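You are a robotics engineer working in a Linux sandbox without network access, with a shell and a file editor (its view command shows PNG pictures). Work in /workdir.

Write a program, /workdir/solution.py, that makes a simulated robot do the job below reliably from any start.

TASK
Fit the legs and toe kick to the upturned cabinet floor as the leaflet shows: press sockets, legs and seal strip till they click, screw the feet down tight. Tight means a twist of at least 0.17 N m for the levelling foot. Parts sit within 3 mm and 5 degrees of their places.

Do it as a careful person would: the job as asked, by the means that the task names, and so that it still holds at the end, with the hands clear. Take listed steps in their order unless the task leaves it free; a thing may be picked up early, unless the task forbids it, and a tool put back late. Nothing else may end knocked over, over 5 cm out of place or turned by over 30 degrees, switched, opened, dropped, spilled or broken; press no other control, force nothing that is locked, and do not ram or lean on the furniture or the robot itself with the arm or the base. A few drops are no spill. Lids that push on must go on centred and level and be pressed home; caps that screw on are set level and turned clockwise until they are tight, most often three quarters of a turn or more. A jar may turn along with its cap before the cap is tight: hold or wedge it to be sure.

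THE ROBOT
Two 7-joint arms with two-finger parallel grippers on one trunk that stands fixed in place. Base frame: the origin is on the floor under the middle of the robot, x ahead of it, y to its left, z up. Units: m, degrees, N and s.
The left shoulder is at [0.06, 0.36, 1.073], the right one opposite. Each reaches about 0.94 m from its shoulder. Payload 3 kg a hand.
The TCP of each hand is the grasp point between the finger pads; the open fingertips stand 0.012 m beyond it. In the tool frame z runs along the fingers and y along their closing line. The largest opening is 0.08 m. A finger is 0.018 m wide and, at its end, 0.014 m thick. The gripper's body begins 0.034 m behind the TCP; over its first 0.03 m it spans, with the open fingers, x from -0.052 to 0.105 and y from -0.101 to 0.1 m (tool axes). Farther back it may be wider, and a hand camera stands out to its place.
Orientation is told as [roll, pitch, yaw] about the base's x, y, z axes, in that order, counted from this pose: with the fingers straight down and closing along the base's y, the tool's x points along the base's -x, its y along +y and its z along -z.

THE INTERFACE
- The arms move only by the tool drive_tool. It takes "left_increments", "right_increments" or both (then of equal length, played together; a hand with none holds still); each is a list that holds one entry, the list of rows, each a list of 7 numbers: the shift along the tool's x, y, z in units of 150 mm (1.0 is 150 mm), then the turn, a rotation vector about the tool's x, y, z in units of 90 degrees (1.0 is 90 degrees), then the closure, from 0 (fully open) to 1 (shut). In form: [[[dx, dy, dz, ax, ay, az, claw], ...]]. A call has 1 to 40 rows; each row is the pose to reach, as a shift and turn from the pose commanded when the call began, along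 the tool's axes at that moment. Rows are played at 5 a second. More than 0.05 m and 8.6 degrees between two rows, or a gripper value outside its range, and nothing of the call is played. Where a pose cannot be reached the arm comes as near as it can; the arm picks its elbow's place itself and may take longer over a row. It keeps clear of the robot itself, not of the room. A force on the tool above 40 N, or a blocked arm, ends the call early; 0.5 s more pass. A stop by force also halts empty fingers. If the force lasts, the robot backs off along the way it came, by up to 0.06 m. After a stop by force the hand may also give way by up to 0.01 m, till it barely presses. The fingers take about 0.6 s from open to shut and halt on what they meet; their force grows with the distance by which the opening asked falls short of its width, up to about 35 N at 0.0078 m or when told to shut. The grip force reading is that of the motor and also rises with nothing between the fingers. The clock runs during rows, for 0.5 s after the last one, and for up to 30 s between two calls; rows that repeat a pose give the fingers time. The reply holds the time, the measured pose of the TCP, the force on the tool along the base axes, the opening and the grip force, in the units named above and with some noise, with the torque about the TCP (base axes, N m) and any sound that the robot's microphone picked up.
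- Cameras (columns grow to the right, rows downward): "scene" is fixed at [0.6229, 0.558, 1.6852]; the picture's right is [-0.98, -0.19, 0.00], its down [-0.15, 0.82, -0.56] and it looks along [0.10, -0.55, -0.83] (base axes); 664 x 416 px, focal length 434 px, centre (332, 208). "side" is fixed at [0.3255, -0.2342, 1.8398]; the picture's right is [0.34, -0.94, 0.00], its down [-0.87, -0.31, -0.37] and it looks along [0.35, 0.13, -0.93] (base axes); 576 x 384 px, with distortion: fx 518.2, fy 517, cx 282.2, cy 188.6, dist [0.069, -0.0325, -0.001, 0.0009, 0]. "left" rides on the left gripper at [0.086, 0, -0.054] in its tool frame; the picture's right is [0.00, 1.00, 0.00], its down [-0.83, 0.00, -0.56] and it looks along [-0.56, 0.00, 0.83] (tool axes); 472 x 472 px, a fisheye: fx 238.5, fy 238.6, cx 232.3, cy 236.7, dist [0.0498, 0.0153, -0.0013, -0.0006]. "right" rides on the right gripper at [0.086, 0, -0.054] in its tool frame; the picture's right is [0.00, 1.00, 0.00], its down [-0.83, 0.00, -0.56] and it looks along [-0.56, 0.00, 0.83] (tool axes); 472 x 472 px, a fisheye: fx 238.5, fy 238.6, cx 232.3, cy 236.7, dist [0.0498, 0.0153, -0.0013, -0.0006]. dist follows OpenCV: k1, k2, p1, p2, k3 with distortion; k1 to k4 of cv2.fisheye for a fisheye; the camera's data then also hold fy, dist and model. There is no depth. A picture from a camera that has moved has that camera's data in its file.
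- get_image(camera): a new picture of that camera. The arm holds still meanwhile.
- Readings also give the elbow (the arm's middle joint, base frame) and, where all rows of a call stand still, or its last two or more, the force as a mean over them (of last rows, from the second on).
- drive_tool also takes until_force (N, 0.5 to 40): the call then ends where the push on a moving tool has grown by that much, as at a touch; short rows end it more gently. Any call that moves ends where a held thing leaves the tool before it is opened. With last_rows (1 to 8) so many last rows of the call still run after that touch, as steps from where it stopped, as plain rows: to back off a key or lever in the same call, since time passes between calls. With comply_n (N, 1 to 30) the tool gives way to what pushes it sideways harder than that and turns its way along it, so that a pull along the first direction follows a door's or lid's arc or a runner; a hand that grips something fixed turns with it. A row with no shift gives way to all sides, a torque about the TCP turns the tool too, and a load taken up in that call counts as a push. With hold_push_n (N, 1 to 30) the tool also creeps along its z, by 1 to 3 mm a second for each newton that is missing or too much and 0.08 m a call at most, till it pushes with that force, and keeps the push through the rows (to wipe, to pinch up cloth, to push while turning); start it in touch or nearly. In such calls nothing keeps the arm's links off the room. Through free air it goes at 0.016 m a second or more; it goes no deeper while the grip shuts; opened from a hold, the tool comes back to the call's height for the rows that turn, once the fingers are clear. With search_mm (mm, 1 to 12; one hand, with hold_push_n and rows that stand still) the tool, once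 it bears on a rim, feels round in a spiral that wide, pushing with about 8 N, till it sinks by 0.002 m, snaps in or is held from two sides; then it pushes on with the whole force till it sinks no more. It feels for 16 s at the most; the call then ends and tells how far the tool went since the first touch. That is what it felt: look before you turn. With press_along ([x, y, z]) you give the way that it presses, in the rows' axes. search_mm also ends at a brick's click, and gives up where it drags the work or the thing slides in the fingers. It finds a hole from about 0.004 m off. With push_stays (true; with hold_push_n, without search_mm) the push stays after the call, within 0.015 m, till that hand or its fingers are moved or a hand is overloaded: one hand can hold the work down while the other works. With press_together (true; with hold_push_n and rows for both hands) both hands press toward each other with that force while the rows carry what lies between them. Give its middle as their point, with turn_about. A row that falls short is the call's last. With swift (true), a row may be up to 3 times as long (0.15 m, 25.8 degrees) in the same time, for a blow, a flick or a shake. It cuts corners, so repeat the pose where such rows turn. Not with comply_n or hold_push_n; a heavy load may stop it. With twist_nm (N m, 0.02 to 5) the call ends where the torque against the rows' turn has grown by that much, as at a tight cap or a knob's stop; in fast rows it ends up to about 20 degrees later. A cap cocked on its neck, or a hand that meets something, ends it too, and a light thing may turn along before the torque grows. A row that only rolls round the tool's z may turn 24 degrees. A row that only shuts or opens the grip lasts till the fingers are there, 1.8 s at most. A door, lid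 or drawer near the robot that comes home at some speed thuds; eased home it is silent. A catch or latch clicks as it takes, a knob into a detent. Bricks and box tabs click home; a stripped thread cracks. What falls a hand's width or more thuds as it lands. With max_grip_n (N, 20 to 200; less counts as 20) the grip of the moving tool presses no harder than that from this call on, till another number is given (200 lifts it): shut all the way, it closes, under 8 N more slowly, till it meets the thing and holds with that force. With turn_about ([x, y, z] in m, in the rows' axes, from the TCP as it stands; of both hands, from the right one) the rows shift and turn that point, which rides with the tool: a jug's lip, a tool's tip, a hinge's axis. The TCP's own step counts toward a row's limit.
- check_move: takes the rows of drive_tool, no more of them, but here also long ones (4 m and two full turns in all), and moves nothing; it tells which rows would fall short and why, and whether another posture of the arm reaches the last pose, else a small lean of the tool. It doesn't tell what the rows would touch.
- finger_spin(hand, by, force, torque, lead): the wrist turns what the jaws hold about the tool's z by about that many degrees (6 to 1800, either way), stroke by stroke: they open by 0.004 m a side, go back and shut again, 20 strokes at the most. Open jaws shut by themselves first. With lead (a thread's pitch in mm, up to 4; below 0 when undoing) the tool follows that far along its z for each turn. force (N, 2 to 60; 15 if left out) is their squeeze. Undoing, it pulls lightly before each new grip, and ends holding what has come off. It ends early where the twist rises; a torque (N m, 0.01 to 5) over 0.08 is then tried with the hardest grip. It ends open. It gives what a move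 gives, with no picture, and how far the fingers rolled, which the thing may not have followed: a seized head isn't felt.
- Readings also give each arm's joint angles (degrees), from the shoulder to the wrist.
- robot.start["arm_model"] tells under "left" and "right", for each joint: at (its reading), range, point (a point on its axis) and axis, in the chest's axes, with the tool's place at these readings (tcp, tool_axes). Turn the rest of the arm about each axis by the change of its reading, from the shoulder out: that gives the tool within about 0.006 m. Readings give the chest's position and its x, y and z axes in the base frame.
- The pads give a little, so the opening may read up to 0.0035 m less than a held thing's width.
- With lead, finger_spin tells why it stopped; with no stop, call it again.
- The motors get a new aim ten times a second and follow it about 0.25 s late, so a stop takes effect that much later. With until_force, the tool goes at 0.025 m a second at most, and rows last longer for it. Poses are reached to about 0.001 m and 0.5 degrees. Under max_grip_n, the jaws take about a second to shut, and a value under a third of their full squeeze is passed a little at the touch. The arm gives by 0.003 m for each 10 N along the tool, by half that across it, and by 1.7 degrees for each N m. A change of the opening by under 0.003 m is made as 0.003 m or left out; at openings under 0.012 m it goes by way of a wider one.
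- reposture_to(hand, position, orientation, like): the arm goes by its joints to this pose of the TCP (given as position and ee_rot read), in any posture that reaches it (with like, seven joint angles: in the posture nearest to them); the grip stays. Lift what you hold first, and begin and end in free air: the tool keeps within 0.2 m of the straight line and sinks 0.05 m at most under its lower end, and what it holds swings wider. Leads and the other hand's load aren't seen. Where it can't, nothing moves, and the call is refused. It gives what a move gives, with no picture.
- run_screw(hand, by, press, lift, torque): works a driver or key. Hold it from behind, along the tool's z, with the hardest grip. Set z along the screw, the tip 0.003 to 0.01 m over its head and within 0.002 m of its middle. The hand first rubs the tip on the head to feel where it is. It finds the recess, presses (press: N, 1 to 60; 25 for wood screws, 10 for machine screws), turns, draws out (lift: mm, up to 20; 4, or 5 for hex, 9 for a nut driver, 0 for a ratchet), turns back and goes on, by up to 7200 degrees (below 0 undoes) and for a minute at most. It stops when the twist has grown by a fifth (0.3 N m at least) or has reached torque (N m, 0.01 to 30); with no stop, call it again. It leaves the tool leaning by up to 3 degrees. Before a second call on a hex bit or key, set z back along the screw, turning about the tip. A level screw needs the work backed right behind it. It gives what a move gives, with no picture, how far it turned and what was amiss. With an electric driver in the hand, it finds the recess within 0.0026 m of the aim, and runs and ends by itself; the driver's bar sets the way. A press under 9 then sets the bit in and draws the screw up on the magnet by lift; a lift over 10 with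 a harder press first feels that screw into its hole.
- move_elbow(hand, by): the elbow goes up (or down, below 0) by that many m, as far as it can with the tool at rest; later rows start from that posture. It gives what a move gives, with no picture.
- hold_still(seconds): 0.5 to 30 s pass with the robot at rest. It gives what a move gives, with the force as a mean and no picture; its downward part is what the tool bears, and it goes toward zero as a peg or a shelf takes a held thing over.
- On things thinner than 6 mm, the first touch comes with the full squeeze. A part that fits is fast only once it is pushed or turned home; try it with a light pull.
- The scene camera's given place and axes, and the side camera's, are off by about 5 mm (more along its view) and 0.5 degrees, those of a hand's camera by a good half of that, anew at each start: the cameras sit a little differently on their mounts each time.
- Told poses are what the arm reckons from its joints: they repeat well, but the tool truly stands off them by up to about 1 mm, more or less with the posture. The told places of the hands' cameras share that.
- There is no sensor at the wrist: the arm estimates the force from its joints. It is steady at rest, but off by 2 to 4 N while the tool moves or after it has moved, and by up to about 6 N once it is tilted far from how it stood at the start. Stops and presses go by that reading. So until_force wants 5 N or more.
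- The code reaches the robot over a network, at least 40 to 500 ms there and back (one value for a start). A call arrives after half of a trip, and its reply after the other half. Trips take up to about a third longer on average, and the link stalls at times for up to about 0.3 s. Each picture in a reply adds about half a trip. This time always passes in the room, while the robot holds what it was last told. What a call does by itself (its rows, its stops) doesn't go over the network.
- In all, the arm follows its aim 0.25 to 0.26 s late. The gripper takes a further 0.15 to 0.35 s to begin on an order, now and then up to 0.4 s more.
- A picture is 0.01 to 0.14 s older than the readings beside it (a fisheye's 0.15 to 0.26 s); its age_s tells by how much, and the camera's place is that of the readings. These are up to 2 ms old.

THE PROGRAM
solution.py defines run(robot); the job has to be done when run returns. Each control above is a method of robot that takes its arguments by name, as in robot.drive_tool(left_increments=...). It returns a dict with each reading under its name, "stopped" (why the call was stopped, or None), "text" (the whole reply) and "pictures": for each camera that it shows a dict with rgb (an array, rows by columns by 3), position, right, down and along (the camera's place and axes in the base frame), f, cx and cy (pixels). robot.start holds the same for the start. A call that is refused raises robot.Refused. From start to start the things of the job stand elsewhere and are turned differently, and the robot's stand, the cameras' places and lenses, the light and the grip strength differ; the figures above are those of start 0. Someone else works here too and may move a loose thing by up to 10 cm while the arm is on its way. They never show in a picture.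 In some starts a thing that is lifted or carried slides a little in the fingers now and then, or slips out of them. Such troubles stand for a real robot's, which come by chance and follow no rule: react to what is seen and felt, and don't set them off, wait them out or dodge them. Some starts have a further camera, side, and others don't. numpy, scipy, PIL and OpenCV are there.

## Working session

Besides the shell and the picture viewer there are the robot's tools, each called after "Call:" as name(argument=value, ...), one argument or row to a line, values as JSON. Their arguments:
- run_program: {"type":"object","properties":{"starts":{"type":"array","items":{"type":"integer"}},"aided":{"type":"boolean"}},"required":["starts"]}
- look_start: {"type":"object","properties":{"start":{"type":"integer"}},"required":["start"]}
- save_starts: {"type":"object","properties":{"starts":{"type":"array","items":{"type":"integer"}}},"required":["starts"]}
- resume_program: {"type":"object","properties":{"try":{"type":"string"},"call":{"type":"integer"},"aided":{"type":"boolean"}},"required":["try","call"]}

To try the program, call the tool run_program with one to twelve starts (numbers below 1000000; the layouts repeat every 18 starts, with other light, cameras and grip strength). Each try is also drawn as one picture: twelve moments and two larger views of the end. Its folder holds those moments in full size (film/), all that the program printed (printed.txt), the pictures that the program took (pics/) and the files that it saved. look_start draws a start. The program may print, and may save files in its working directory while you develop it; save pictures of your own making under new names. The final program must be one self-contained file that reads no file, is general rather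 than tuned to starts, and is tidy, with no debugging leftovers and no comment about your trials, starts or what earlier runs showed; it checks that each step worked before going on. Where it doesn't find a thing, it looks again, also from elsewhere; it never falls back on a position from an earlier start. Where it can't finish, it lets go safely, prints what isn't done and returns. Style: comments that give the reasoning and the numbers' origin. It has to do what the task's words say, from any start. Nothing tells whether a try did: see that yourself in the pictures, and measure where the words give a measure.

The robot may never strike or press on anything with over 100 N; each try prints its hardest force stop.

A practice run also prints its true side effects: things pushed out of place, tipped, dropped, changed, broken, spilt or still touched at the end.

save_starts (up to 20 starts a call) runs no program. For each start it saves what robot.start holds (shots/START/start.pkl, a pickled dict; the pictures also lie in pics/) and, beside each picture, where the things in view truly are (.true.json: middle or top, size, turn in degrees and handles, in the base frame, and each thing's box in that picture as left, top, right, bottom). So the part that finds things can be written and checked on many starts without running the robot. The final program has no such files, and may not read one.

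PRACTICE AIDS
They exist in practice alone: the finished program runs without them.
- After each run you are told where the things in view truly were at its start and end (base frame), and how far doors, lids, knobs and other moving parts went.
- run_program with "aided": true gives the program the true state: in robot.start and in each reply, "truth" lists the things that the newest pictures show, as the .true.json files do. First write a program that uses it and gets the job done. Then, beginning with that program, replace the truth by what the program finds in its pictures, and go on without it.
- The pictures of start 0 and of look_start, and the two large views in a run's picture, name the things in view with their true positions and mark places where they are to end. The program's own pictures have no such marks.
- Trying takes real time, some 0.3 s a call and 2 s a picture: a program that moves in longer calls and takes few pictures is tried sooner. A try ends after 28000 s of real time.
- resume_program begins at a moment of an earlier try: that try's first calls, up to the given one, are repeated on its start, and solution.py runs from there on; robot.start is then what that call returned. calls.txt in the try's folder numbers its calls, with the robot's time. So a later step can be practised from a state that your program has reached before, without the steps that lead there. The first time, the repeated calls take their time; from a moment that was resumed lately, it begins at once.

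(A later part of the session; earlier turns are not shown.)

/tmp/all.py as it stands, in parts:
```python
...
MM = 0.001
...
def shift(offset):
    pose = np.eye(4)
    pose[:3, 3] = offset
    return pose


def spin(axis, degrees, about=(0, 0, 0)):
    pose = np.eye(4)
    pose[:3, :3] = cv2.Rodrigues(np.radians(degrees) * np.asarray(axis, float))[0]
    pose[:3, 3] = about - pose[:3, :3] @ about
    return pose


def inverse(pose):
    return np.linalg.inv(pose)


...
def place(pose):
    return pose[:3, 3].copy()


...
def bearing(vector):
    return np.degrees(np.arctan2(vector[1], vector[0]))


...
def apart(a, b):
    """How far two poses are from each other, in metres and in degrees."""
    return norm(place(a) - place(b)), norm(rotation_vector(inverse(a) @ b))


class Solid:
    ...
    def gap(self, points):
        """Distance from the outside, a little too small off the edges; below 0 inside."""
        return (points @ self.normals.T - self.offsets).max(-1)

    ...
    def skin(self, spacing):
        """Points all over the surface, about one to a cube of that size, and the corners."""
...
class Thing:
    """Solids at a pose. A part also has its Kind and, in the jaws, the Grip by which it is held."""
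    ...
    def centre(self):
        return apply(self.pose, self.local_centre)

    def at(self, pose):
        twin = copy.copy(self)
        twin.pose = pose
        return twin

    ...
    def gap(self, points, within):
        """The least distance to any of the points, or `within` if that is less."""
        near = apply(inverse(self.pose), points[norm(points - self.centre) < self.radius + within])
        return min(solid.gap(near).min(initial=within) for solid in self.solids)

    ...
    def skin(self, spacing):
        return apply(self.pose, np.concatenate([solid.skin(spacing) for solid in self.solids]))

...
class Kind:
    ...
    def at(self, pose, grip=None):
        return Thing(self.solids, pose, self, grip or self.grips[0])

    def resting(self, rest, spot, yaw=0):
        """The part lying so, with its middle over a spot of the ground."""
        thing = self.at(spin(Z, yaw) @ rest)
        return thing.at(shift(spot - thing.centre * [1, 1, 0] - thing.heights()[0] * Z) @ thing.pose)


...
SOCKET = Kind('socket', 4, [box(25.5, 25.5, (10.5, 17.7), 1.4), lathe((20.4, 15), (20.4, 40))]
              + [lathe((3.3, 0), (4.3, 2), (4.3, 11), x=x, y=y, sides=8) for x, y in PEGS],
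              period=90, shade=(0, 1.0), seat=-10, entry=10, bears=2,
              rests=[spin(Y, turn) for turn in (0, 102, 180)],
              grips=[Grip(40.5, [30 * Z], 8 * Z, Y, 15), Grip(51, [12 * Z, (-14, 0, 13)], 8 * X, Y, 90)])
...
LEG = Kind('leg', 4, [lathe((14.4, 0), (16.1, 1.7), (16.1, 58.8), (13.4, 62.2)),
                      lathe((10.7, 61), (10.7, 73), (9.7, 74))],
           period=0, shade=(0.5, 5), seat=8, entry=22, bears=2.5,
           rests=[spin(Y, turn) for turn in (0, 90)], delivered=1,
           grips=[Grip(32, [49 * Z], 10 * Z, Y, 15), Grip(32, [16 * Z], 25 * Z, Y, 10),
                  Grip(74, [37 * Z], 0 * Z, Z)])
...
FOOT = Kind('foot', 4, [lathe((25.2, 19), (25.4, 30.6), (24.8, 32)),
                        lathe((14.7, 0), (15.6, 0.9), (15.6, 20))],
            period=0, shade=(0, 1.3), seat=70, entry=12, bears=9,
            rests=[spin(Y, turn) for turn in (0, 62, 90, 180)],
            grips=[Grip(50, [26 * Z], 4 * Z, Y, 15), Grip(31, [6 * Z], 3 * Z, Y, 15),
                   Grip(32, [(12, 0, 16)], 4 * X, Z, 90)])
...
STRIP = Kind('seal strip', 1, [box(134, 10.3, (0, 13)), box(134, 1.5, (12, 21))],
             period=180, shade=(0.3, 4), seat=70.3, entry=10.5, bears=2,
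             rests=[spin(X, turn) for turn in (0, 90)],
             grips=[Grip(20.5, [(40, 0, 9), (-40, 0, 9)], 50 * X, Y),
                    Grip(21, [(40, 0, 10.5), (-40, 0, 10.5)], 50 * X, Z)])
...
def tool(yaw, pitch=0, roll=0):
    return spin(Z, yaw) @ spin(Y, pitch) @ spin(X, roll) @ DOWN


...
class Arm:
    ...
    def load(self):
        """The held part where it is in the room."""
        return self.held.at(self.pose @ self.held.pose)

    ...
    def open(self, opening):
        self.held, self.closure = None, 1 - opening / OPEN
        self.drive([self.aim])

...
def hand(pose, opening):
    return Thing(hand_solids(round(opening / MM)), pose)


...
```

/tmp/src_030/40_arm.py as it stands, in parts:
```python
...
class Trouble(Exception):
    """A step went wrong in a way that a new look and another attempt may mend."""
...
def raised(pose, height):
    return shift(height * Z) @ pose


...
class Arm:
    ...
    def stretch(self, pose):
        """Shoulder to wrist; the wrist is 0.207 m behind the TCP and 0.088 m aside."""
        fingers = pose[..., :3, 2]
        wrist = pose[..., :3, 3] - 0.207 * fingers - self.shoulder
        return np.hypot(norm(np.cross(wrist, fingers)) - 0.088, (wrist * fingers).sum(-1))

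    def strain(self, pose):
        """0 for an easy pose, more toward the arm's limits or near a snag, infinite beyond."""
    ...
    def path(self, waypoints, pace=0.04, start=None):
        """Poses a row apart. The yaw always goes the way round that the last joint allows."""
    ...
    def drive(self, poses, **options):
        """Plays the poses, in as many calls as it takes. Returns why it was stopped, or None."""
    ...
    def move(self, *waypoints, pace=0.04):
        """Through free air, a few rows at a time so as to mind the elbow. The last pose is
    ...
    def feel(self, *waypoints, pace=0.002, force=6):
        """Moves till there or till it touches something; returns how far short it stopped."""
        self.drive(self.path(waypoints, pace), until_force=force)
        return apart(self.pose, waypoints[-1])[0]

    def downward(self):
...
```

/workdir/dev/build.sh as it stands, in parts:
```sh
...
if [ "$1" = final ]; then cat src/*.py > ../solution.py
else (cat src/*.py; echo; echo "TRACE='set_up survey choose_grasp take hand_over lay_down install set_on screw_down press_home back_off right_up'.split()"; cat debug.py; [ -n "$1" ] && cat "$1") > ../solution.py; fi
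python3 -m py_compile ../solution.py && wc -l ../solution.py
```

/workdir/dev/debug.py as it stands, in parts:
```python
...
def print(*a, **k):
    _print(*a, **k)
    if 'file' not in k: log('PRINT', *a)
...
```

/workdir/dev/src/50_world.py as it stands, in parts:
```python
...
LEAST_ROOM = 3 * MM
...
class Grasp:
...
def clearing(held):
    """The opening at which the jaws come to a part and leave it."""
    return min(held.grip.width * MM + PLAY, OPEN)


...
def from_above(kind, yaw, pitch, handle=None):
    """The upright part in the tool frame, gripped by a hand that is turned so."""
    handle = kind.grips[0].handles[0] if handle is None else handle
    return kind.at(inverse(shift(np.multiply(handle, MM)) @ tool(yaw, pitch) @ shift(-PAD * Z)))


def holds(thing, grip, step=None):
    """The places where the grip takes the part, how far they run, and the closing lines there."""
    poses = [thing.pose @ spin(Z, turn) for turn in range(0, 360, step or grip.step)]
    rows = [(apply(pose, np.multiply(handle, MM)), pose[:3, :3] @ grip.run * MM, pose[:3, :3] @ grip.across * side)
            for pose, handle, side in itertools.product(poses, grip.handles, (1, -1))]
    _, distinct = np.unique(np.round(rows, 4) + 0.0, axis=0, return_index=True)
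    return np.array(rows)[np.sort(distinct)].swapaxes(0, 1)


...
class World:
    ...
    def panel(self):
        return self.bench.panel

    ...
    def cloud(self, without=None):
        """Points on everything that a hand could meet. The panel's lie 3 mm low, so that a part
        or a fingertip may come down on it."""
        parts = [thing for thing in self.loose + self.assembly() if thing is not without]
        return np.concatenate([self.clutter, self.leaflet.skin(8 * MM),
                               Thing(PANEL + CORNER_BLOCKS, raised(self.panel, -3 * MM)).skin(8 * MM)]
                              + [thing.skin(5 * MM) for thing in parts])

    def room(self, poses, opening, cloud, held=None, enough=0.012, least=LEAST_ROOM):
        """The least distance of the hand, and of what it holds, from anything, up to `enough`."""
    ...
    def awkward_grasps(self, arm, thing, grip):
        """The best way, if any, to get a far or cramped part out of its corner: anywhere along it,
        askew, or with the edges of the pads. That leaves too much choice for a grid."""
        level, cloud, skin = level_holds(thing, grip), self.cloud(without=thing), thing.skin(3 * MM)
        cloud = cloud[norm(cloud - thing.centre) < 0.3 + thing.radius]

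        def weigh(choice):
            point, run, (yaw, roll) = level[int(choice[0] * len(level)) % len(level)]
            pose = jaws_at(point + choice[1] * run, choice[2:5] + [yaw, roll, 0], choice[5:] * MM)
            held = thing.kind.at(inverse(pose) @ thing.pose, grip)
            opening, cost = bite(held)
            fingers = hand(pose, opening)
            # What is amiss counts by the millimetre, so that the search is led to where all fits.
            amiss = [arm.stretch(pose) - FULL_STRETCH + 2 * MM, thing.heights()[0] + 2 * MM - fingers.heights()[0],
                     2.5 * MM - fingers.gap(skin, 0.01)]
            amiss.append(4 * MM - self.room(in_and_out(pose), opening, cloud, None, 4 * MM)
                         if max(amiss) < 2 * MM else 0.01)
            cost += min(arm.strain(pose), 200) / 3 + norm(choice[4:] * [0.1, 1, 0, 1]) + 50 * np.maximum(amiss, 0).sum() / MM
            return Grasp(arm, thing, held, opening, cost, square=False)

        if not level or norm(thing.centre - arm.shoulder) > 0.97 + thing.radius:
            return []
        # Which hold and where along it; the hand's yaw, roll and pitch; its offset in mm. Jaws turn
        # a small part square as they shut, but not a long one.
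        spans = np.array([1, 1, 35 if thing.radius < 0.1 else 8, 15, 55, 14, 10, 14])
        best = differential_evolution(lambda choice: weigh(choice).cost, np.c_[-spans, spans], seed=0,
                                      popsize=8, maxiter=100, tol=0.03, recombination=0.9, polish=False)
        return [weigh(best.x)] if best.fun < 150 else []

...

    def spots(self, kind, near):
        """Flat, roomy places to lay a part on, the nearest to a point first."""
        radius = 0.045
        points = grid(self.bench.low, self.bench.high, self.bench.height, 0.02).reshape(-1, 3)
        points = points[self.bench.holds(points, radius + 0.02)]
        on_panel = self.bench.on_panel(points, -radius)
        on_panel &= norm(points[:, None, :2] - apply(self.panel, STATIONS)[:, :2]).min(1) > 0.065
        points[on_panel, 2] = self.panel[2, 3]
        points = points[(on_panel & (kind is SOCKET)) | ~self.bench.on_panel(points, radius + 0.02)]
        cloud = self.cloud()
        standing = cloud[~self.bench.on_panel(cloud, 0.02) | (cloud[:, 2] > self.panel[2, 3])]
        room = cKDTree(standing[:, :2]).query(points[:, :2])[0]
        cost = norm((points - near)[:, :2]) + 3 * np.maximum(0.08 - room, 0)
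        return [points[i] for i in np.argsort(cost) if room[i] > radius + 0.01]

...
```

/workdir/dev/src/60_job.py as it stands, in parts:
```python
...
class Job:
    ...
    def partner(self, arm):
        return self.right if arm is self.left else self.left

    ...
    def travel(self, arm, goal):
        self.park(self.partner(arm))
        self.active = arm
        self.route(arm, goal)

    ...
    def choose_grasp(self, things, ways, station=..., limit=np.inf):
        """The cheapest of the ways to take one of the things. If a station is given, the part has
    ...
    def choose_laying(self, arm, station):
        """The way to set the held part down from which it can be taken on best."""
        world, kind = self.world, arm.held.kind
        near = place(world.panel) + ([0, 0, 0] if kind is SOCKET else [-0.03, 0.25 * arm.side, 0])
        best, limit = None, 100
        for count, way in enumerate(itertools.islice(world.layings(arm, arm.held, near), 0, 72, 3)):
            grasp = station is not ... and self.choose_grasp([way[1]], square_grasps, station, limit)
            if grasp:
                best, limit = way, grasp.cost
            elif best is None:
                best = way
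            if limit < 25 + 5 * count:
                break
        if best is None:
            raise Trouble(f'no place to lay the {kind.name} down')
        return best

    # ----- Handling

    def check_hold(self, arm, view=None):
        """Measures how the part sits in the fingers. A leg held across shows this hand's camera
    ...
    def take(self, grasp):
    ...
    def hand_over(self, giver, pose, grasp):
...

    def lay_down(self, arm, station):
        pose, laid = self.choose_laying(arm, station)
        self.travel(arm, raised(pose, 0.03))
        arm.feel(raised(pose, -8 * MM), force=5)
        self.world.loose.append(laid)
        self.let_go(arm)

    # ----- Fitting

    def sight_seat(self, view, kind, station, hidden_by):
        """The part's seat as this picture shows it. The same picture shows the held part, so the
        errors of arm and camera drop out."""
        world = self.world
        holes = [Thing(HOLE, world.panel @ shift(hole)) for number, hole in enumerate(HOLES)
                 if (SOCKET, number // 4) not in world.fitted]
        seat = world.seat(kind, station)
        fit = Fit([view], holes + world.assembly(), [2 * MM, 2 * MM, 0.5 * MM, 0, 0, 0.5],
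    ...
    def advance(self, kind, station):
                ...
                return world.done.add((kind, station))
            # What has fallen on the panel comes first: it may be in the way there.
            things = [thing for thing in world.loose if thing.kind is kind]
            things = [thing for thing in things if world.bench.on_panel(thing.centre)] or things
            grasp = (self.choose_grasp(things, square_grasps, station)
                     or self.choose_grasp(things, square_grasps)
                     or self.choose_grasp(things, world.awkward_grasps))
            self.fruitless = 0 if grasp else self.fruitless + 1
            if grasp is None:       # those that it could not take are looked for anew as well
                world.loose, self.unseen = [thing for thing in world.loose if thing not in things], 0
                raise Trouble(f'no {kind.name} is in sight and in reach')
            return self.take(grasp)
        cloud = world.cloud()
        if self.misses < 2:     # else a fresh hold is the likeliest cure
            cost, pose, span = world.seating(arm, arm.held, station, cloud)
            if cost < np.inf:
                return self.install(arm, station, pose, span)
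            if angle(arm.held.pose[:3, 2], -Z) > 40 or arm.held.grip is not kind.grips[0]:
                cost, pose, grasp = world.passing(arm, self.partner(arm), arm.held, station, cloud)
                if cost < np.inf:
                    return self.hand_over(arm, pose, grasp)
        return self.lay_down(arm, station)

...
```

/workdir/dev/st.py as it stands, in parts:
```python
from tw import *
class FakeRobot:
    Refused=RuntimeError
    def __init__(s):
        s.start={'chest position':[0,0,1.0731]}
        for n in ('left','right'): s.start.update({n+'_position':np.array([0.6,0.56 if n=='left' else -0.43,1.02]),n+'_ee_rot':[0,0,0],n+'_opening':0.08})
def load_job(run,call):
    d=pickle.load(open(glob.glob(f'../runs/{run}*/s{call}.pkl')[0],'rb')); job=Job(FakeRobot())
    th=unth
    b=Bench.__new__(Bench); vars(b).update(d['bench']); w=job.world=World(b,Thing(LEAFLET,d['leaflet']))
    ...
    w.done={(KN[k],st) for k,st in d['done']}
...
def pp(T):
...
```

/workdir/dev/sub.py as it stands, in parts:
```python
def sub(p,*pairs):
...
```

Call:
resume_program(
  try="031_start10",
  call=76,
)

```text
start 10: the program ran to its end; ended at 169 s after 18 calls; force stops 0; side effects: cabinet base leaflet is still touched; picture: runs/033_start10/film.png
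truly, at the start (base frame, m): toe kick board middle [0.682, -0.395, 0.76], turned 178.0 degrees; leg socket middle [0.684, 0.332, 0.74], turned 15.0 degrees; leg socket middle [0.758, 0.195, 0.74], turned -103.0 degrees; leg socket middle [0.615, 0.221, 0.74], turned 15.0 degrees; leg socket middle [0.583, 0.129, 0.74], turned 42.0 degrees; cabinet leg middle [0.578, 0.346, 0.736], turned 132.0 degrees; cabinet leg middle [0.55, 0.22, 0.736], turned 103.0 degrees; cabinet leg middle [0.823, 0.305, 0.736], turned 132.0 degrees; cabinet leg middle [0.934, 0.234, 0.736], turned -3.0 degrees; levelling foot middle [0.586, -0.291, 0.736], turned 50.0 degrees; levelling foot middle [0.681, -0.268, 0.736], turned -90.0 degrees; levelling foot middle [0.778, -0.28, 0.736], turned -80.0 degrees; levelling foot middle [0.913, -0.36, 0.736], turned 57.0 degrees; floor seal strip middle [0.772, -0.478, 0.73], turned -4.0 degrees; cabinet floor panel middle [0.688, -0.085, 0.729], turned -90.0 degrees; door plank middle [0.655, 0.428, 0.732], turned 0.0 degrees
truly, at the end (base frame, m): toe kick board middle [0.682, -0.395, 0.76], turned 178.0 degrees; leg socket middle [0.684, 0.332, 0.74], turned 15.0 degrees; leg socket middle [0.758, 0.195, 0.74], turned -103.0 degrees; leg socket middle [0.615, 0.221, 0.74], turned 15.0 degrees; leg socket middle [0.583, 0.129, 0.74], turned 42.0 degrees; cabinet leg middle [0.578, 0.346, 0.736], turned 132.0 degrees; cabinet leg middle [0.55, 0.22, 0.736], turned 103.0 degrees; cabinet leg middle [0.823, 0.305, 0.736], turned 132.0 degrees; cabinet leg middle [0.934, 0.234, 0.736], turned -3.0 degrees; levelling foot middle [0.586, -0.291, 0.736], turned 50.0 degrees; levelling foot middle [0.681, -0.268, 0.736], turned -90.0 degrees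; levelling foot middle [0.778, -0.28, 0.736], turned -80.0 degrees; levelling foot middle [0.913, -0.36, 0.736], turned 57.0 degrees; floor seal strip middle [0.772, -0.478, 0.73], turned -4.0 degrees; press-in bumper middle [0.878, 0.453, 0.735], turned -90.0 degrees; cup hinge middle [0.807, 0.475, 0.759], turned -99.0 degrees
[887.4 239.9 756. ] F [0. 0. 0.] tool F [0. 0. 0.] line through (tool mm) [0. 0. 0.]
[889.7 239.5 753.1] F [ 0.4  0.1 -0.1] tool F [ 0.26 -0.14  0.31] line through (tool mm) [ 115.  -80. -131.]
[890.2 238.9 752.4] F [0.4 0.6 0.5] tool F [ 0.67 -0.52 -0.24] line through (tool mm) [  45.  128. -151.]
[892.  238.5 750.5] F [ 1.3  0.6 -0.1] tool F [ 0.99 -0.68  0.78] line through (tool mm) [ 79.  20. -83.]
[892.6 238.6 749.3] F [1.2 0.2 0.5] tool F [ 1.26 -0.17  0.34] line through (tool mm) [ 31.  69. -80.]
[893.9 237.8 749. ] F [0.  0.1 2.4] tool F [ 1.51  0.37 -1.83] line through (tool mm) [-44.  89. -18.]
[894.7 237.8 747.6] F [0.3 0.6 2.7] tool F [ 1.97 -0.08 -1.96] line through (tool mm) [-42.  79. -45.]
[895.5 237.1 746.7] F [-1.1 -0.3  3.1] tool F [ 1.07  0.97 -2.97] line through (tool mm) [-22.  20.  -1.]
[896.4 237.8 744.8] F [-1.4  0.4  4. ] tool F [ 1.45  0.48 -3.97] line through (tool mm) [-13.  24.  -2.]
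[897.3 237.2 744.4] F [-2.   0.5  3.8] tool F [ 0.88  0.38 -4.22] line through (tool mm) [ 5. 41.  5.]
[898.4 237.2 743.3] F [-1.4  0.9  3.2] tool F [ 0.99 -0.17 -3.46] line through (tool mm) [ 2. 65. -3.]
[899.3 236.2 743. ] F [-2.1  0.7  5.3] tool F [ 1.76  0.5  -5.45] line through (tool mm) [ 3. 39.  5.]
[899.7 235.9 742.7] F [-4.7  1.4  7.4] tool F [ 1.17  0.46 -8.79] line through (tool mm) [ 9. 56.  4.]
[899.8 235.8 742.7] F [-5.9  2.9  7.6] tool F [  0.5   -0.85 -10.  ] line through (tool mm) [12. 63. -5.]
[900.2 235.8 742.7] F [-8.4  2.3  9.2] tool F [ -0.42   0.31 -12.66] line through (tool mm) [14. 59.  1.]
[900.7 235.5 742.6] F [-11.8   3.7  10.9] tool F [ -1.77  -0.33 -16.39] line through (tool mm) [18. 63. -3.]
```

```bash
cd /workdir/dev; cat > t_a.py <<'E'
from st import *
for run,call,p,rot in (('031_start14',71,(906.7,-311.8,753.7),(12.5,-27.4,-0.3)),('031_start10',70,(899.3,236.2,743.),(14.3,38.8,-173.9))):
    job=load_job(run,call); W=job.world; arm=job.right if p[1]<0 else job.left
    pose=shift(np.array(p)/1000-arm.drift)@tool(*rot[::-1])
    H=hand(pose,0.05); sk=W.leaflet.skin(2*MM)
    print(run,'drift',arm.drift*1000,'leaflet',place(W.leaflet.pose)*1000,round(bearing(W.leaflet.pose[:,0]),2),'gap',[round(Thing([s],pose).gap(sk,0.05)*1000,1) for s in H.solids[:6]],'gap8',round(H.gap(W.leaflet.skin(8*MM),0.05)*1000,1))
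for d in sorted(glob.glob('../runs/031*')):
    w=pickle.load(open(d+'/world.pkl','rb')); T=[t for f in sorted(glob.glob(d+'/v*.pkl')) for t in pickle.load(open(f,'rb'))['truth'] or [] if 'leaflet' in t['name'] and abs(t['centre'][1])<0.3]
    print(d[8:],(place(w['leaflet'])*1000).round(1),round(bearing(w['leaflet'][:,0]),1),T and (T[0]['centre'],T[0]['size'],T[0]['yaw'],T[0]['tilt'],T[0]['foot_top_z']))
E
python3 t_a.py 2>&1 | head -20 | cut -c1-220; grep -n "def find_leaflet" -A22 src/35_search.py
```

```text
031_start14 drift [0. 0. 0.] leaflet [839.6  -25.34 720.4 ] -0.09 gap [np.float64(29.8), np.float64(28.2), np.float64(50.0), np.float64(50.0), np.float64(2.0), np.float64(50.0)] gap8 3.6
031_start10 drift [ 0.59 -1.06  1.  ] leaflet [838.5  -24.95 719.7 ] -0.05 gap [np.float64(9.2), np.float64(3.8), np.float64(50.0), np.float64(50.0), np.float64(1.3), np.float64(33.2)] gap8 1.4
031_start0 [840.4 -25.3 721. ] 0.0 ([0.934, -0.025, 0.853], [0.42, 0.193, 0.265], -90.0, 0, [0.72, 0.985])
031_start1 [838.2 -25.3 728.4] 0.1 ([0.934, -0.025, 0.853], [0.42, 0.193, 0.265], -90.0, 0, [0.72, 0.985])
031_start10 [838.5 -24.9 719.7] -0.0 ([0.934, -0.025, 0.853], [0.42, 0.193, 0.265], -90.0, 0, [0.72, 0.985])
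031_start11 [839.1 -26.3 720.3] -0.1 ([0.934, -0.025, 0.853], [0.42, 0.193, 0.265], -90.0, 0, [0.72, 0.985])
031_start13 [839.3 -25.5 720.2] 0.0 ([0.934, -0.025, 0.853], [0.42, 0.193, 0.265], -90.0, 0, [0.72, 0.985])
031_start14 [839.6 -25.3 720.4] -0.1 ([0.934, -0.025, 0.853], [0.42, 0.193, 0.265], -90.0, 0, [0.72, 0.985])
031_start17 [840.1 -18.2 720.5] -1.1 ([0.934, -0.02, 0.853], [0.42, 0.193, 0.265], -91.0, 0, [0.72, 0.985])
031_start3 [825.7 -14.9 720.2] -2.2 ([0.927, -0.021, 0.853], [0.42, 0.193, 0.265], -90.0, 0, [0.72, 0.985])
031_start4 [839.  -25.2 720.6] -0.1 ([0.934, -0.025, 0.853], [0.42, 0.193, 0.265], -90.0, 0, [0.72, 0.985])
031_start6 [838.9 -25.1 720.8] -0.1 ([0.934, -0.025, 0.853], [0.42, 0.193, 0.265], -90.0, 0, [0.72, 0.985])
031_start8 [838.7 -25.4 720.5] -0.1 ([0.934, -0.025, 0.853], [0.42, 0.193, 0.265], -90.0, 0, [0.72, 0.985])
253:def find_leaflet(views, bench):
254-    """The leaflet's stand, from the white patch that it makes on the bench behind the panel."""
255-    best, best_support = None, -1
256-    for behind, aside in itertools.product((0.14, 0.16, 0.18), np.arange(-0.06, 0.121, 0.02)):
257-        stand = Thing(LEAFLET, bench.panel @ shift([behind, aside, -18 * MM]))
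258-        fit = Fit(views, [stand], [0.02, 0.02, 0, 0, 0, 1], shift(stand.centre), windows=(12, 8, 4, 3))
259-        if fit.support > best_support:
260-            best, best_support = stand.at(fit.motion @ stand.pose), fit.support
261-    return best
262-
263-
264-def find_clutter(views, bench, known):
265-    """Points filling whatever else stands on the bench: no view sees bare bench through them."""
266-    levels, below = [], True
267-    for height in (8, 16, 30, 45, 60):
268-        points = grid(bench.low, bench.high, bench.height + height * MM, 6 * MM)
269-        votes = np.array([bench.foreground(view, points) for view in views])
270-        for view, vote in zip(views, votes):
271-            for thing in known:
272-                hidden = vote > 0
273-                vote[hidden] = np.where(thing.entry(view.eye, points[hidden], 8 * MM) < 9, -1, 1)
274-        filled = below & (votes >= 0).all(0) & ((votes > 0).sum(0) >= 2)
275-        below = cv2.morphologyEx(filled.astype(np.uint8), cv2.MORPH_OPEN, np.ones((2, 2))) > 0
```

```bash
cd /workdir/dev; for d in ../runs/0{29,30,31}*; do grep -h "< set_up" $d/log.txt | sed 's/bench.*//; s/.*panel//; s/  */ /g' | awk -v d=${d:8} '{print d, $0}'; done | awk '{z=$4; gsub(/[\[\]]/," "); if ($4<736.8 || $4>739.2 || $9>2.5 || $9<-2.5) print}' | head; ./C 031_start1 1 70 | grep "until_force\|calibrate\|PRINT" | sed 's/J \[.*sw//' | cut -c1-200 | head -12; grep -n "^def calibrate" -A42 src/35_search.py src/30_vision.py | cut -d- -f3- | head -60
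```

```text
031_start1   686.45 -85.15 746.4   -0.18 drift   0.54 -0.18 -8.   
src/30_vision.py:122:def calibrate(views, panel, height=None):
    """The camera's mount and the panel's pose that together explain the holes in all views."""
    sightings = []
    for view in views:
        holes, numbers = pair_holes(find_holes(view, place(panel), 0.17), panel, 13 * MM)
        sightings.append((view, view.pixels(holes), HOLES[numbers]))

    def moved(x):
        rise = x[8] if height is None else height - panel[2, 3]
        return shift([x[6], x[7], rise]) @ panel @ spin(Z, x[9])

    def misfit(x):
        errors = []
        for view, pixels, holes in sightings:
            view.remount(x[:6])
            errors.append(view.pixels(apply(moved(x), holes)) - pixels)
        return np.concatenate(errors).ravel()

    if sum(len(pixels) >= 8 for _, pixels, _ in sightings) < 3:
        return None
    best = least_squares(misfit, np.zeros(10), x_scale=[MM] * 3 + [0.2] * 3 + [MM] * 3 + [0.2],
                         loss='soft_l1', f_scale=0.3)
    return (best.x[:6], moved(best.x)) if np.median(abs(misfit(best.x))) < 0.3 else None


def edge_offsets(view, things, others, window):
    """For points on the things' outlines: how far off (pixels) the picture has its edge."""
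    rims = []
    for thing in things:
        spacing = max(norm(thing.centre - view.eye) / view.focal[0] * 3, thing.radius / 40)
        points, out = thing.outline(view.eye, spacing)
        seen = view.shows(points, [other for other in (*things, *others) if other is not thing])
        rims.append((points[seen], out[seen], len(points)))
    points, out = (np.concatenate([rim[i] for rim in rims]) for i in (0, 1))
    pixels = view.pixels(points)
    lens = np.stack([view.pixels(points + 1e-5 * axis) - pixels for axis in (X, Y, Z)], -1) / 1e-5
    along = np.einsum('nij,nj->ni', lens, np.cross(out, unit(points - view.eye)))
    normal = unit(along[:, ::-1] * [1, -1])
    rate = np.einsum('ni,nij->nj', normal, lens)        # pixels along the normal per metre moved
    reach = np.maximum(window * norm(rate), 1.5)[:, None]
    steps = np.arange(-14, 14.1, 0.5)
    profile = sample(view.tone, pixels[:, None] + steps[:, None] * normal[:, None])
    slope = norm(profile[:, 2:] - profile[:, :-2])
```

```bash
cd /workdir/dev; ./C 031_start1 1 70 | awk '$0 ~ /\[ *[0-9.]* +-?[0-9.]* +7[0-9][0-9]\.?[0-9]* *\]/' | sed 's/J \[.*sw//' | cut -c1-200 | head -12; grep -c . ../runs/031_start1/log.txt; grep "PRINT" ../runs/031_start1/log.txt | head -3; sed -n 25,32p ../runs/031_start1/log.txt | cut -c1-200
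```

```text
113
[  97  169.8] PRINT Not done: socket, socket, socket, socket, leg, leg, leg, leg, toe kick, foot, foot, foot, foot, seal strip.
[  24   31.9]     . r 6  [ 625.3 -110.2  824.7] [-3.8, 0.5, 71.1] F [0.6, -0.7, 1.5] T [0.15, 0.16, -0.02] o 0.0 36.1 J [ 12  32  12 113 -17  33 -35] Ey -0.29 sw 6  
[  25   33.9]     . r 7  [ 606.9 -104.8  763.9] [0.1, 0.0, 44.9] F [-1.8, -3.9, 1.2] T [0.2, -0.02, -0.03] o 0.0 36.6 J [ 16  39   8 113 -10  29 -13] Ey -0.28 sw 5  
[  26   35.5]     . r 12 {'until_force': 5} [ 606.9 -105.1  758.4] [0.1, 0.0, 44.9] F [-0.3, -2.0, -3.2] T [0.09, 0.08, -0.15] o 0.0 36.5 J [ 17  39   8 113 -10  28 -13] Ey -0.27 sw 5  STOP stopped in
[  27   37.3]     . r 2  [ 606.5 -105.2  771.4] [0.1, 0.0, 44.9] F [0.2, 0.4, -0.1] T [-0.03, 0.13, 0.04] o 0.0 36.3 J [ 16  38   8 114 -10  29 -13] Ey -0.28 sw 5  
[  28   39.1]     . r 6  [ 605.7 -104.5  952.1] [-0.3, 0.2, 45.4] F [-1.3, -0.1, -1.2] T [-0.14, -0.03, -0.06] o 0.0802 0.0 J [ 14  18  12 114  -5  49 -17] Ey -0.3 sw 4  
[  28   39.1] > survey right [686.45 -85.15 746.4 ] lean [0. 0.] yaw 179.8 tuple
[  29   41.1]     . r 6  [ 643.9 -322.4  985.6] [1.3, 7.3, 11.3] F [0.2, -2.0, 1.0] T [0.23, 0.09, 0.0] o 0.0802 0.1 J [  2  15   1 110   0  62  -8] Ey -0.35 sw 0  
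[  30   42.3]     . r 3  [ 656.6 -394.8  996.2] [0.1, 10.3, 0.1] F [-0.1, -1.7, -0.8] T [0.12, 0.12, -0.3] o 0.0802 0.1 J [ -1  18  -2 103   0  69  -4] Ey -0.37 sw -1  
```

```bash
cd /workdir/dev; cat > /tmp/e.py <<'E'
import sys; sys.path.insert(0,'/workdir/dev')
from sub import *
sub('src/40_arm.py',
('''        """Moves till there or till it touches something; returns how far short it stopped."""
        self.drive(self.path(waypoints, pace), until_force=force)
        return apart(self.pose, waypoints[-1])[0]
''','''        """Moves till there or till it touches something; returns how far short it stopped. The
        estimated force can jump in free air too, so a touch counts once a new go gets no farther."""
        short = np.inf
        while True:
            stopped = self.drive(self.path(waypoints, pace), until_force=force)
            waypoints, before = waypoints[-1:], short
            short = apart(self.pose, waypoints[0])[0]
            if not stopped or short < 1.5 * MM or short > before - 1.5 * MM:
                return short
'''))
sub('src/50_world.py',
('''        """Points on everything that a hand could meet. The panel's lie 3 mm low, so that a part
        or a fingertip may come down on it."""''','''        """Points on everything that a hand could meet. The panel's lie 3 mm low, so that a part
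        or a fingertip may come down on it; the leaflet's 3 mm near, as it is measured from afar."""'''),
("self.leaflet.skin(8 * MM),","self.leaflet.skin(8 * MM) - 3 * MM * X,"),
("return [weigh(best.x)] if best.fun < 150 else []","return [weigh(best.x)] if best.fun < 100 else []"),
('''    def spots(''','''    def raking(self, arm, held, thing):
        """The tool's poses before and after a stroke with which the held strip draws a far part
        60 mm nearer, or None. The strip hangs at 75 degrees: a flatter one would wedge a leg."""
        cloud, others = self.cloud(), self.cloud(without=thing)
        ground = thing.centre * [1, 1, 0] + self.bench.height * Z
        for turn in (0, 15, -15, 30, -30):
            frame = shift(ground) @ spin(Z, bearing(ground - arm.shoulder) + turn)
            for behind in np.arange(20, 60, 2):
                tip = frame @ shift(np.array([behind, 0, 6]) * MM) @ spin(Y, 75) @ spin(X, 180)
                start = tip @ shift(np.array([-134, 0, -21]) * MM) @ inverse(held.pose)
                if held.at(start @ held.pose).gap(cloud, 0.01) > 6 * MM:
                    end = shift(-0.07 * frame[:3, 0]) @ start
                    if arm.strain(start) < np.inf and self.room([start, end], 0.02, others, held) > LEAST_ROOM:
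                        return start, end
                    break
        return None

    def spots('''),
('''def holds(''','''# As a rake, the strip is held near one end. A steeper hand could not lay it down again.
RAKE = from_above(STRIP, 0, -22, (-105, 0, 9))


def holds('''))
sub('src/60_job.py',
('''    # ----- Fitting
''','''    def pass_rake(self, giver):
        """Hands the strip to the other arm, crosswise in the air, so that it holds it as a rake."""
        taker = self.partner(giver)
        meeting = shift(place(self.world.panel) + [-0.08, 0.04, 0.18]) @ spin(Z, -90 * taker.side)
        pose = max((meeting @ spin(Z, turn) @ inverse(giver.held.pose) for turn in (0, 180)),
                   key=lambda pose: pose[1, 3] * giver.side)
        self.hand_over(giver, pose, Grasp(taker, STRIP.at(meeting), RAKE, clearing(RAKE)))

    def rake(self, things):
        """Draws in a part that lies beyond the fingers' reach, with the seal strip."""
        world = self.world
        jobs = [(arm, thing) for thing, arm in itertools.product(things, self.arms)
                if thing.centre[0] > world.panel[0, 3] + 0.15 and world.raking(arm, RAKE, thing)]
        strips = [thing for thing in world.loose if thing.kind is STRIP and thing not in things]
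        grasp = jobs and self.choose_grasp(strips, square_grasps)
        if not grasp:
            raise Trouble('no part of the next kind is in sight and in reach')
        arm, thing = jobs[0]
        self.take(grasp)
        if grasp.arm is arm:
            self.pass_rake(arm)
        self.pass_rake(self.partner(arm))
        self.travel(arm, raised(world.raking(arm, RAKE, thing)[0], 0.06))
        self.check_hold(arm)
        stroke = world.raking(arm, arm.held, thing)
        if stroke is None:
            raise Trouble('the seal strip has slid in the fingers')
        arm.move(raised(stroke[0], 0.05), stroke[0], pace=0.01)
        arm.feel(stroke[1], pace=0.003, force=8)
        arm.move(raised(arm.aim, 0.06), pace=0.015)

    # ----- Fitting
'''),
('''            if grasp is None:       # those that it could not take are looked for anew as well
                world.loose, self.unseen = [thing for thing in world.loose if thing not in things], 0
                raise Trouble(f'no {kind.name} is in sight and in reach')
            return self.take(grasp)
        cloud = world.cloud()
        if self.misses < 2:     # else a fresh hold is the likeliest cure
''','''            if grasp:
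                return self.take(grasp)
            try:
                return self.rake(things)
            finally:        # moved or not, they are looked for anew
                world.loose, self.unseen = [thing for thing in world.loose if thing not in things], 0
        if arm.held.kind is not kind:
            return self.lay_down(arm, None)
        cloud = world.cloud()
        if self.misses < 2:     # else a fresh hold is the likeliest cure
'''))
E
python3 /tmp/e.py; python3 undefined.py; sed -i 's/right_up/rake pass_rake/' build.sh; for r in 030_start31 030_start32; do ls ../runs/$r/s*.pkl | sed 's/.*\/s//; s/.pkl//' | sort -n | tail -6 | tr '\n' ' '; echo; done; cat > t_a.py <<'E'
from st import *
job=load_job('030_start32',265); W=job.world
for kind,rest in ((LEG,1),(FOOT,0),(SOCKET,0)):
  for p in ((0.96,0.23),(0.97,0.36),(0.99,0.3),(0.97,-0.30),(0.97,-0.45)):
    th=kind.resting(kind.rests[rest],np.array([*p,W.bench.height]),70); W.loose=[th]
    arm=job.left if p[1]>0 else job.right; r=W.raking(arm,RAKE,th)
    print(kind.name,p,r and (pp(r[0]),round(arm.stretch(r[0]),3)))
E
python3 t_a.py | cut -c1-150
```

```text
unused _restore
unused os
unused def _restore
318 338 348 359 373 385 
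238 256 265 274 289 301 
leg (0.96, 0.23) ('[934.28 233.72 961.02] lean [-11.87 -82.15] yaw 171.8', np.float64(0.689))
leg (0.97, 0.36) ('[944.01 360.   961.02] lean [  0. -83.] yaw -180.0', np.float64(0.689))
leg (0.99, 0.3) ('[964.07 301.67 961.02] lean [ -5.34 -82.83] yaw 176.3', np.float64(0.711))
leg (0.97, -0.3) ('[ 948.06 -301.45  961.02] lean [  5.46 -82.82] yaw -176.2', np.float64(0.695))
leg (0.97, -0.45) ('[ 944.14 -447.44  961.02] lean [ -8.17 -82.6 ] yaw 174.4', np.float64(0.694))
foot (0.96, 0.23) ('[946.15 232.   961.02] lean [-11.87 -82.15] yaw 171.8', np.float64(0.701))
foot (0.97, 0.36) ('[956.01 360.   961.02] lean [  0. -83.] yaw -180.0', np.float64(0.701))
foot (0.99, 0.3) ('[976.28 297.26 961.02] lean [ 16.28 -81.39] yaw -168.7', np.float64(0.703))
foot (0.97, -0.3) ('[ 956.04 -300.92  961.02] lean [  5.46 -82.82] yaw -176.2', np.float64(0.703))
foot (0.97, -0.45) ('[ 956.08 -448.62  961.02] lean [ -8.17 -82.6 ] yaw 174.4', np.float64(0.706))
socket (0.96, 0.23) ('[944.18 232.29 961.02] lean [-11.87 -82.15] yaw 171.8', np.float64(0.699))
socket (0.97, 0.36) ('[956.01 360.   961.02] lean [  0. -83.] yaw -180.0', np.float64(0.701))
socket (0.99, 0.3) ('[980.21 298.04 961.02] lean [ 16.28 -81.39] yaw -168.7', np.float64(0.707))
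socket (0.97, -0.3) ('[ 956.04 -300.92  961.02] lean [  5.46 -82.82] yaw -176.2', np.float64(0.703))
socket (0.97, -0.45) ('[ 954.09 -448.43  961.02] lean [ -8.17 -82.6 ] yaw 174.4', np.float64(0.704))
```

```bash
cd /workdir/dev && ls && wc -l src/* && cat build.sh resume.sh
```

```text
B
C
L
T
base0.py
base1.py
bench.py
build.sh
cal.py
cal005.pkl
cal017.pkl
cam0.py
cases.pkl
corr0_l.npy
corr0_r.npy
debug.py
drop.py
e1.py
e10.py
e11.py
e12.py
e13.py
e2.py
e3.py
e4.py
e5.py
e6.py
e7.py
e8.py
e9.py
far.py
geo.py
held_try.py
kin.py
lib.py
mont.py
probe.py
resume.sh
src
st.py
sub.py
t1.py
t10.py
t11.py
t12.py
t13.py
t14.py
t15.py
t16.py
t17.py
t18.py
t19.py
t2.py
t20.py
t21.py
t22.py
t23.py
t24.py
t25.py
t26.py
t27.py
t28.py
t29.py
t3.py
t30.py
t31.py
t32.py
t33.py
t34.py
t35.py
t36.py
t37.py
t4.py
t40.py
t41.py
t42.py
t43.py
t44.py
t45.py
t46.py
t47.py
t48.py
t49.py
t5.py
t50.py
t6.py
t7.py
t8.py
t9.py
t_a.py
tp.py
tq.py
tw.py
undefined.py
   209 src/10_geometry.py
   116 src/20_parts.py
   253 src/30_vision.py
   279 src/35_search.py
   206 src/40_arm.py
   367 src/50_world.py
   546 src/60_job.py
  1976 total
#!/bin/bash
cd /workdir/dev
if [ "$1" = final ]; then cat src/*.py > ../solution.py
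else (cat src/*.py; echo; echo "TRACE='set_up survey choose_grasp take hand_over lay_down install set_on screw_down press_home back_off rake pass_rake'.split()"; cat debug.py; [ -n "$1" ] && cat "$1") > ../solution.py; fi
python3 -m py_compile ../solution.py && wc -l ../solution.py
#!/bin/bash
# resume.sh 025_start4 CALL [extra.py] : builds a solution that restores the job's state at that call
cd /workdir/dev
python3 - "$1" "$2" > /tmp/resume_extra.py <<'PY'
import sys,glob,base64,zlib
d=open(glob.glob(f'/workdir/runs/{sys.argv[1]}*/s{sys.argv[2]}.pkl')[0],'rb').read()
print("import base64,zlib\nJob.set_up=lambda job:_restore(job,pickle.loads(zlib.decompress(base64.b64decode(%r))))"%base64.b64encode(zlib.compress(d)).decode())
PY
[ -n "$3" ] && cat "$3" >> /tmp/resume_extra.py
./build.sh /tmp/resume_extra.py
```

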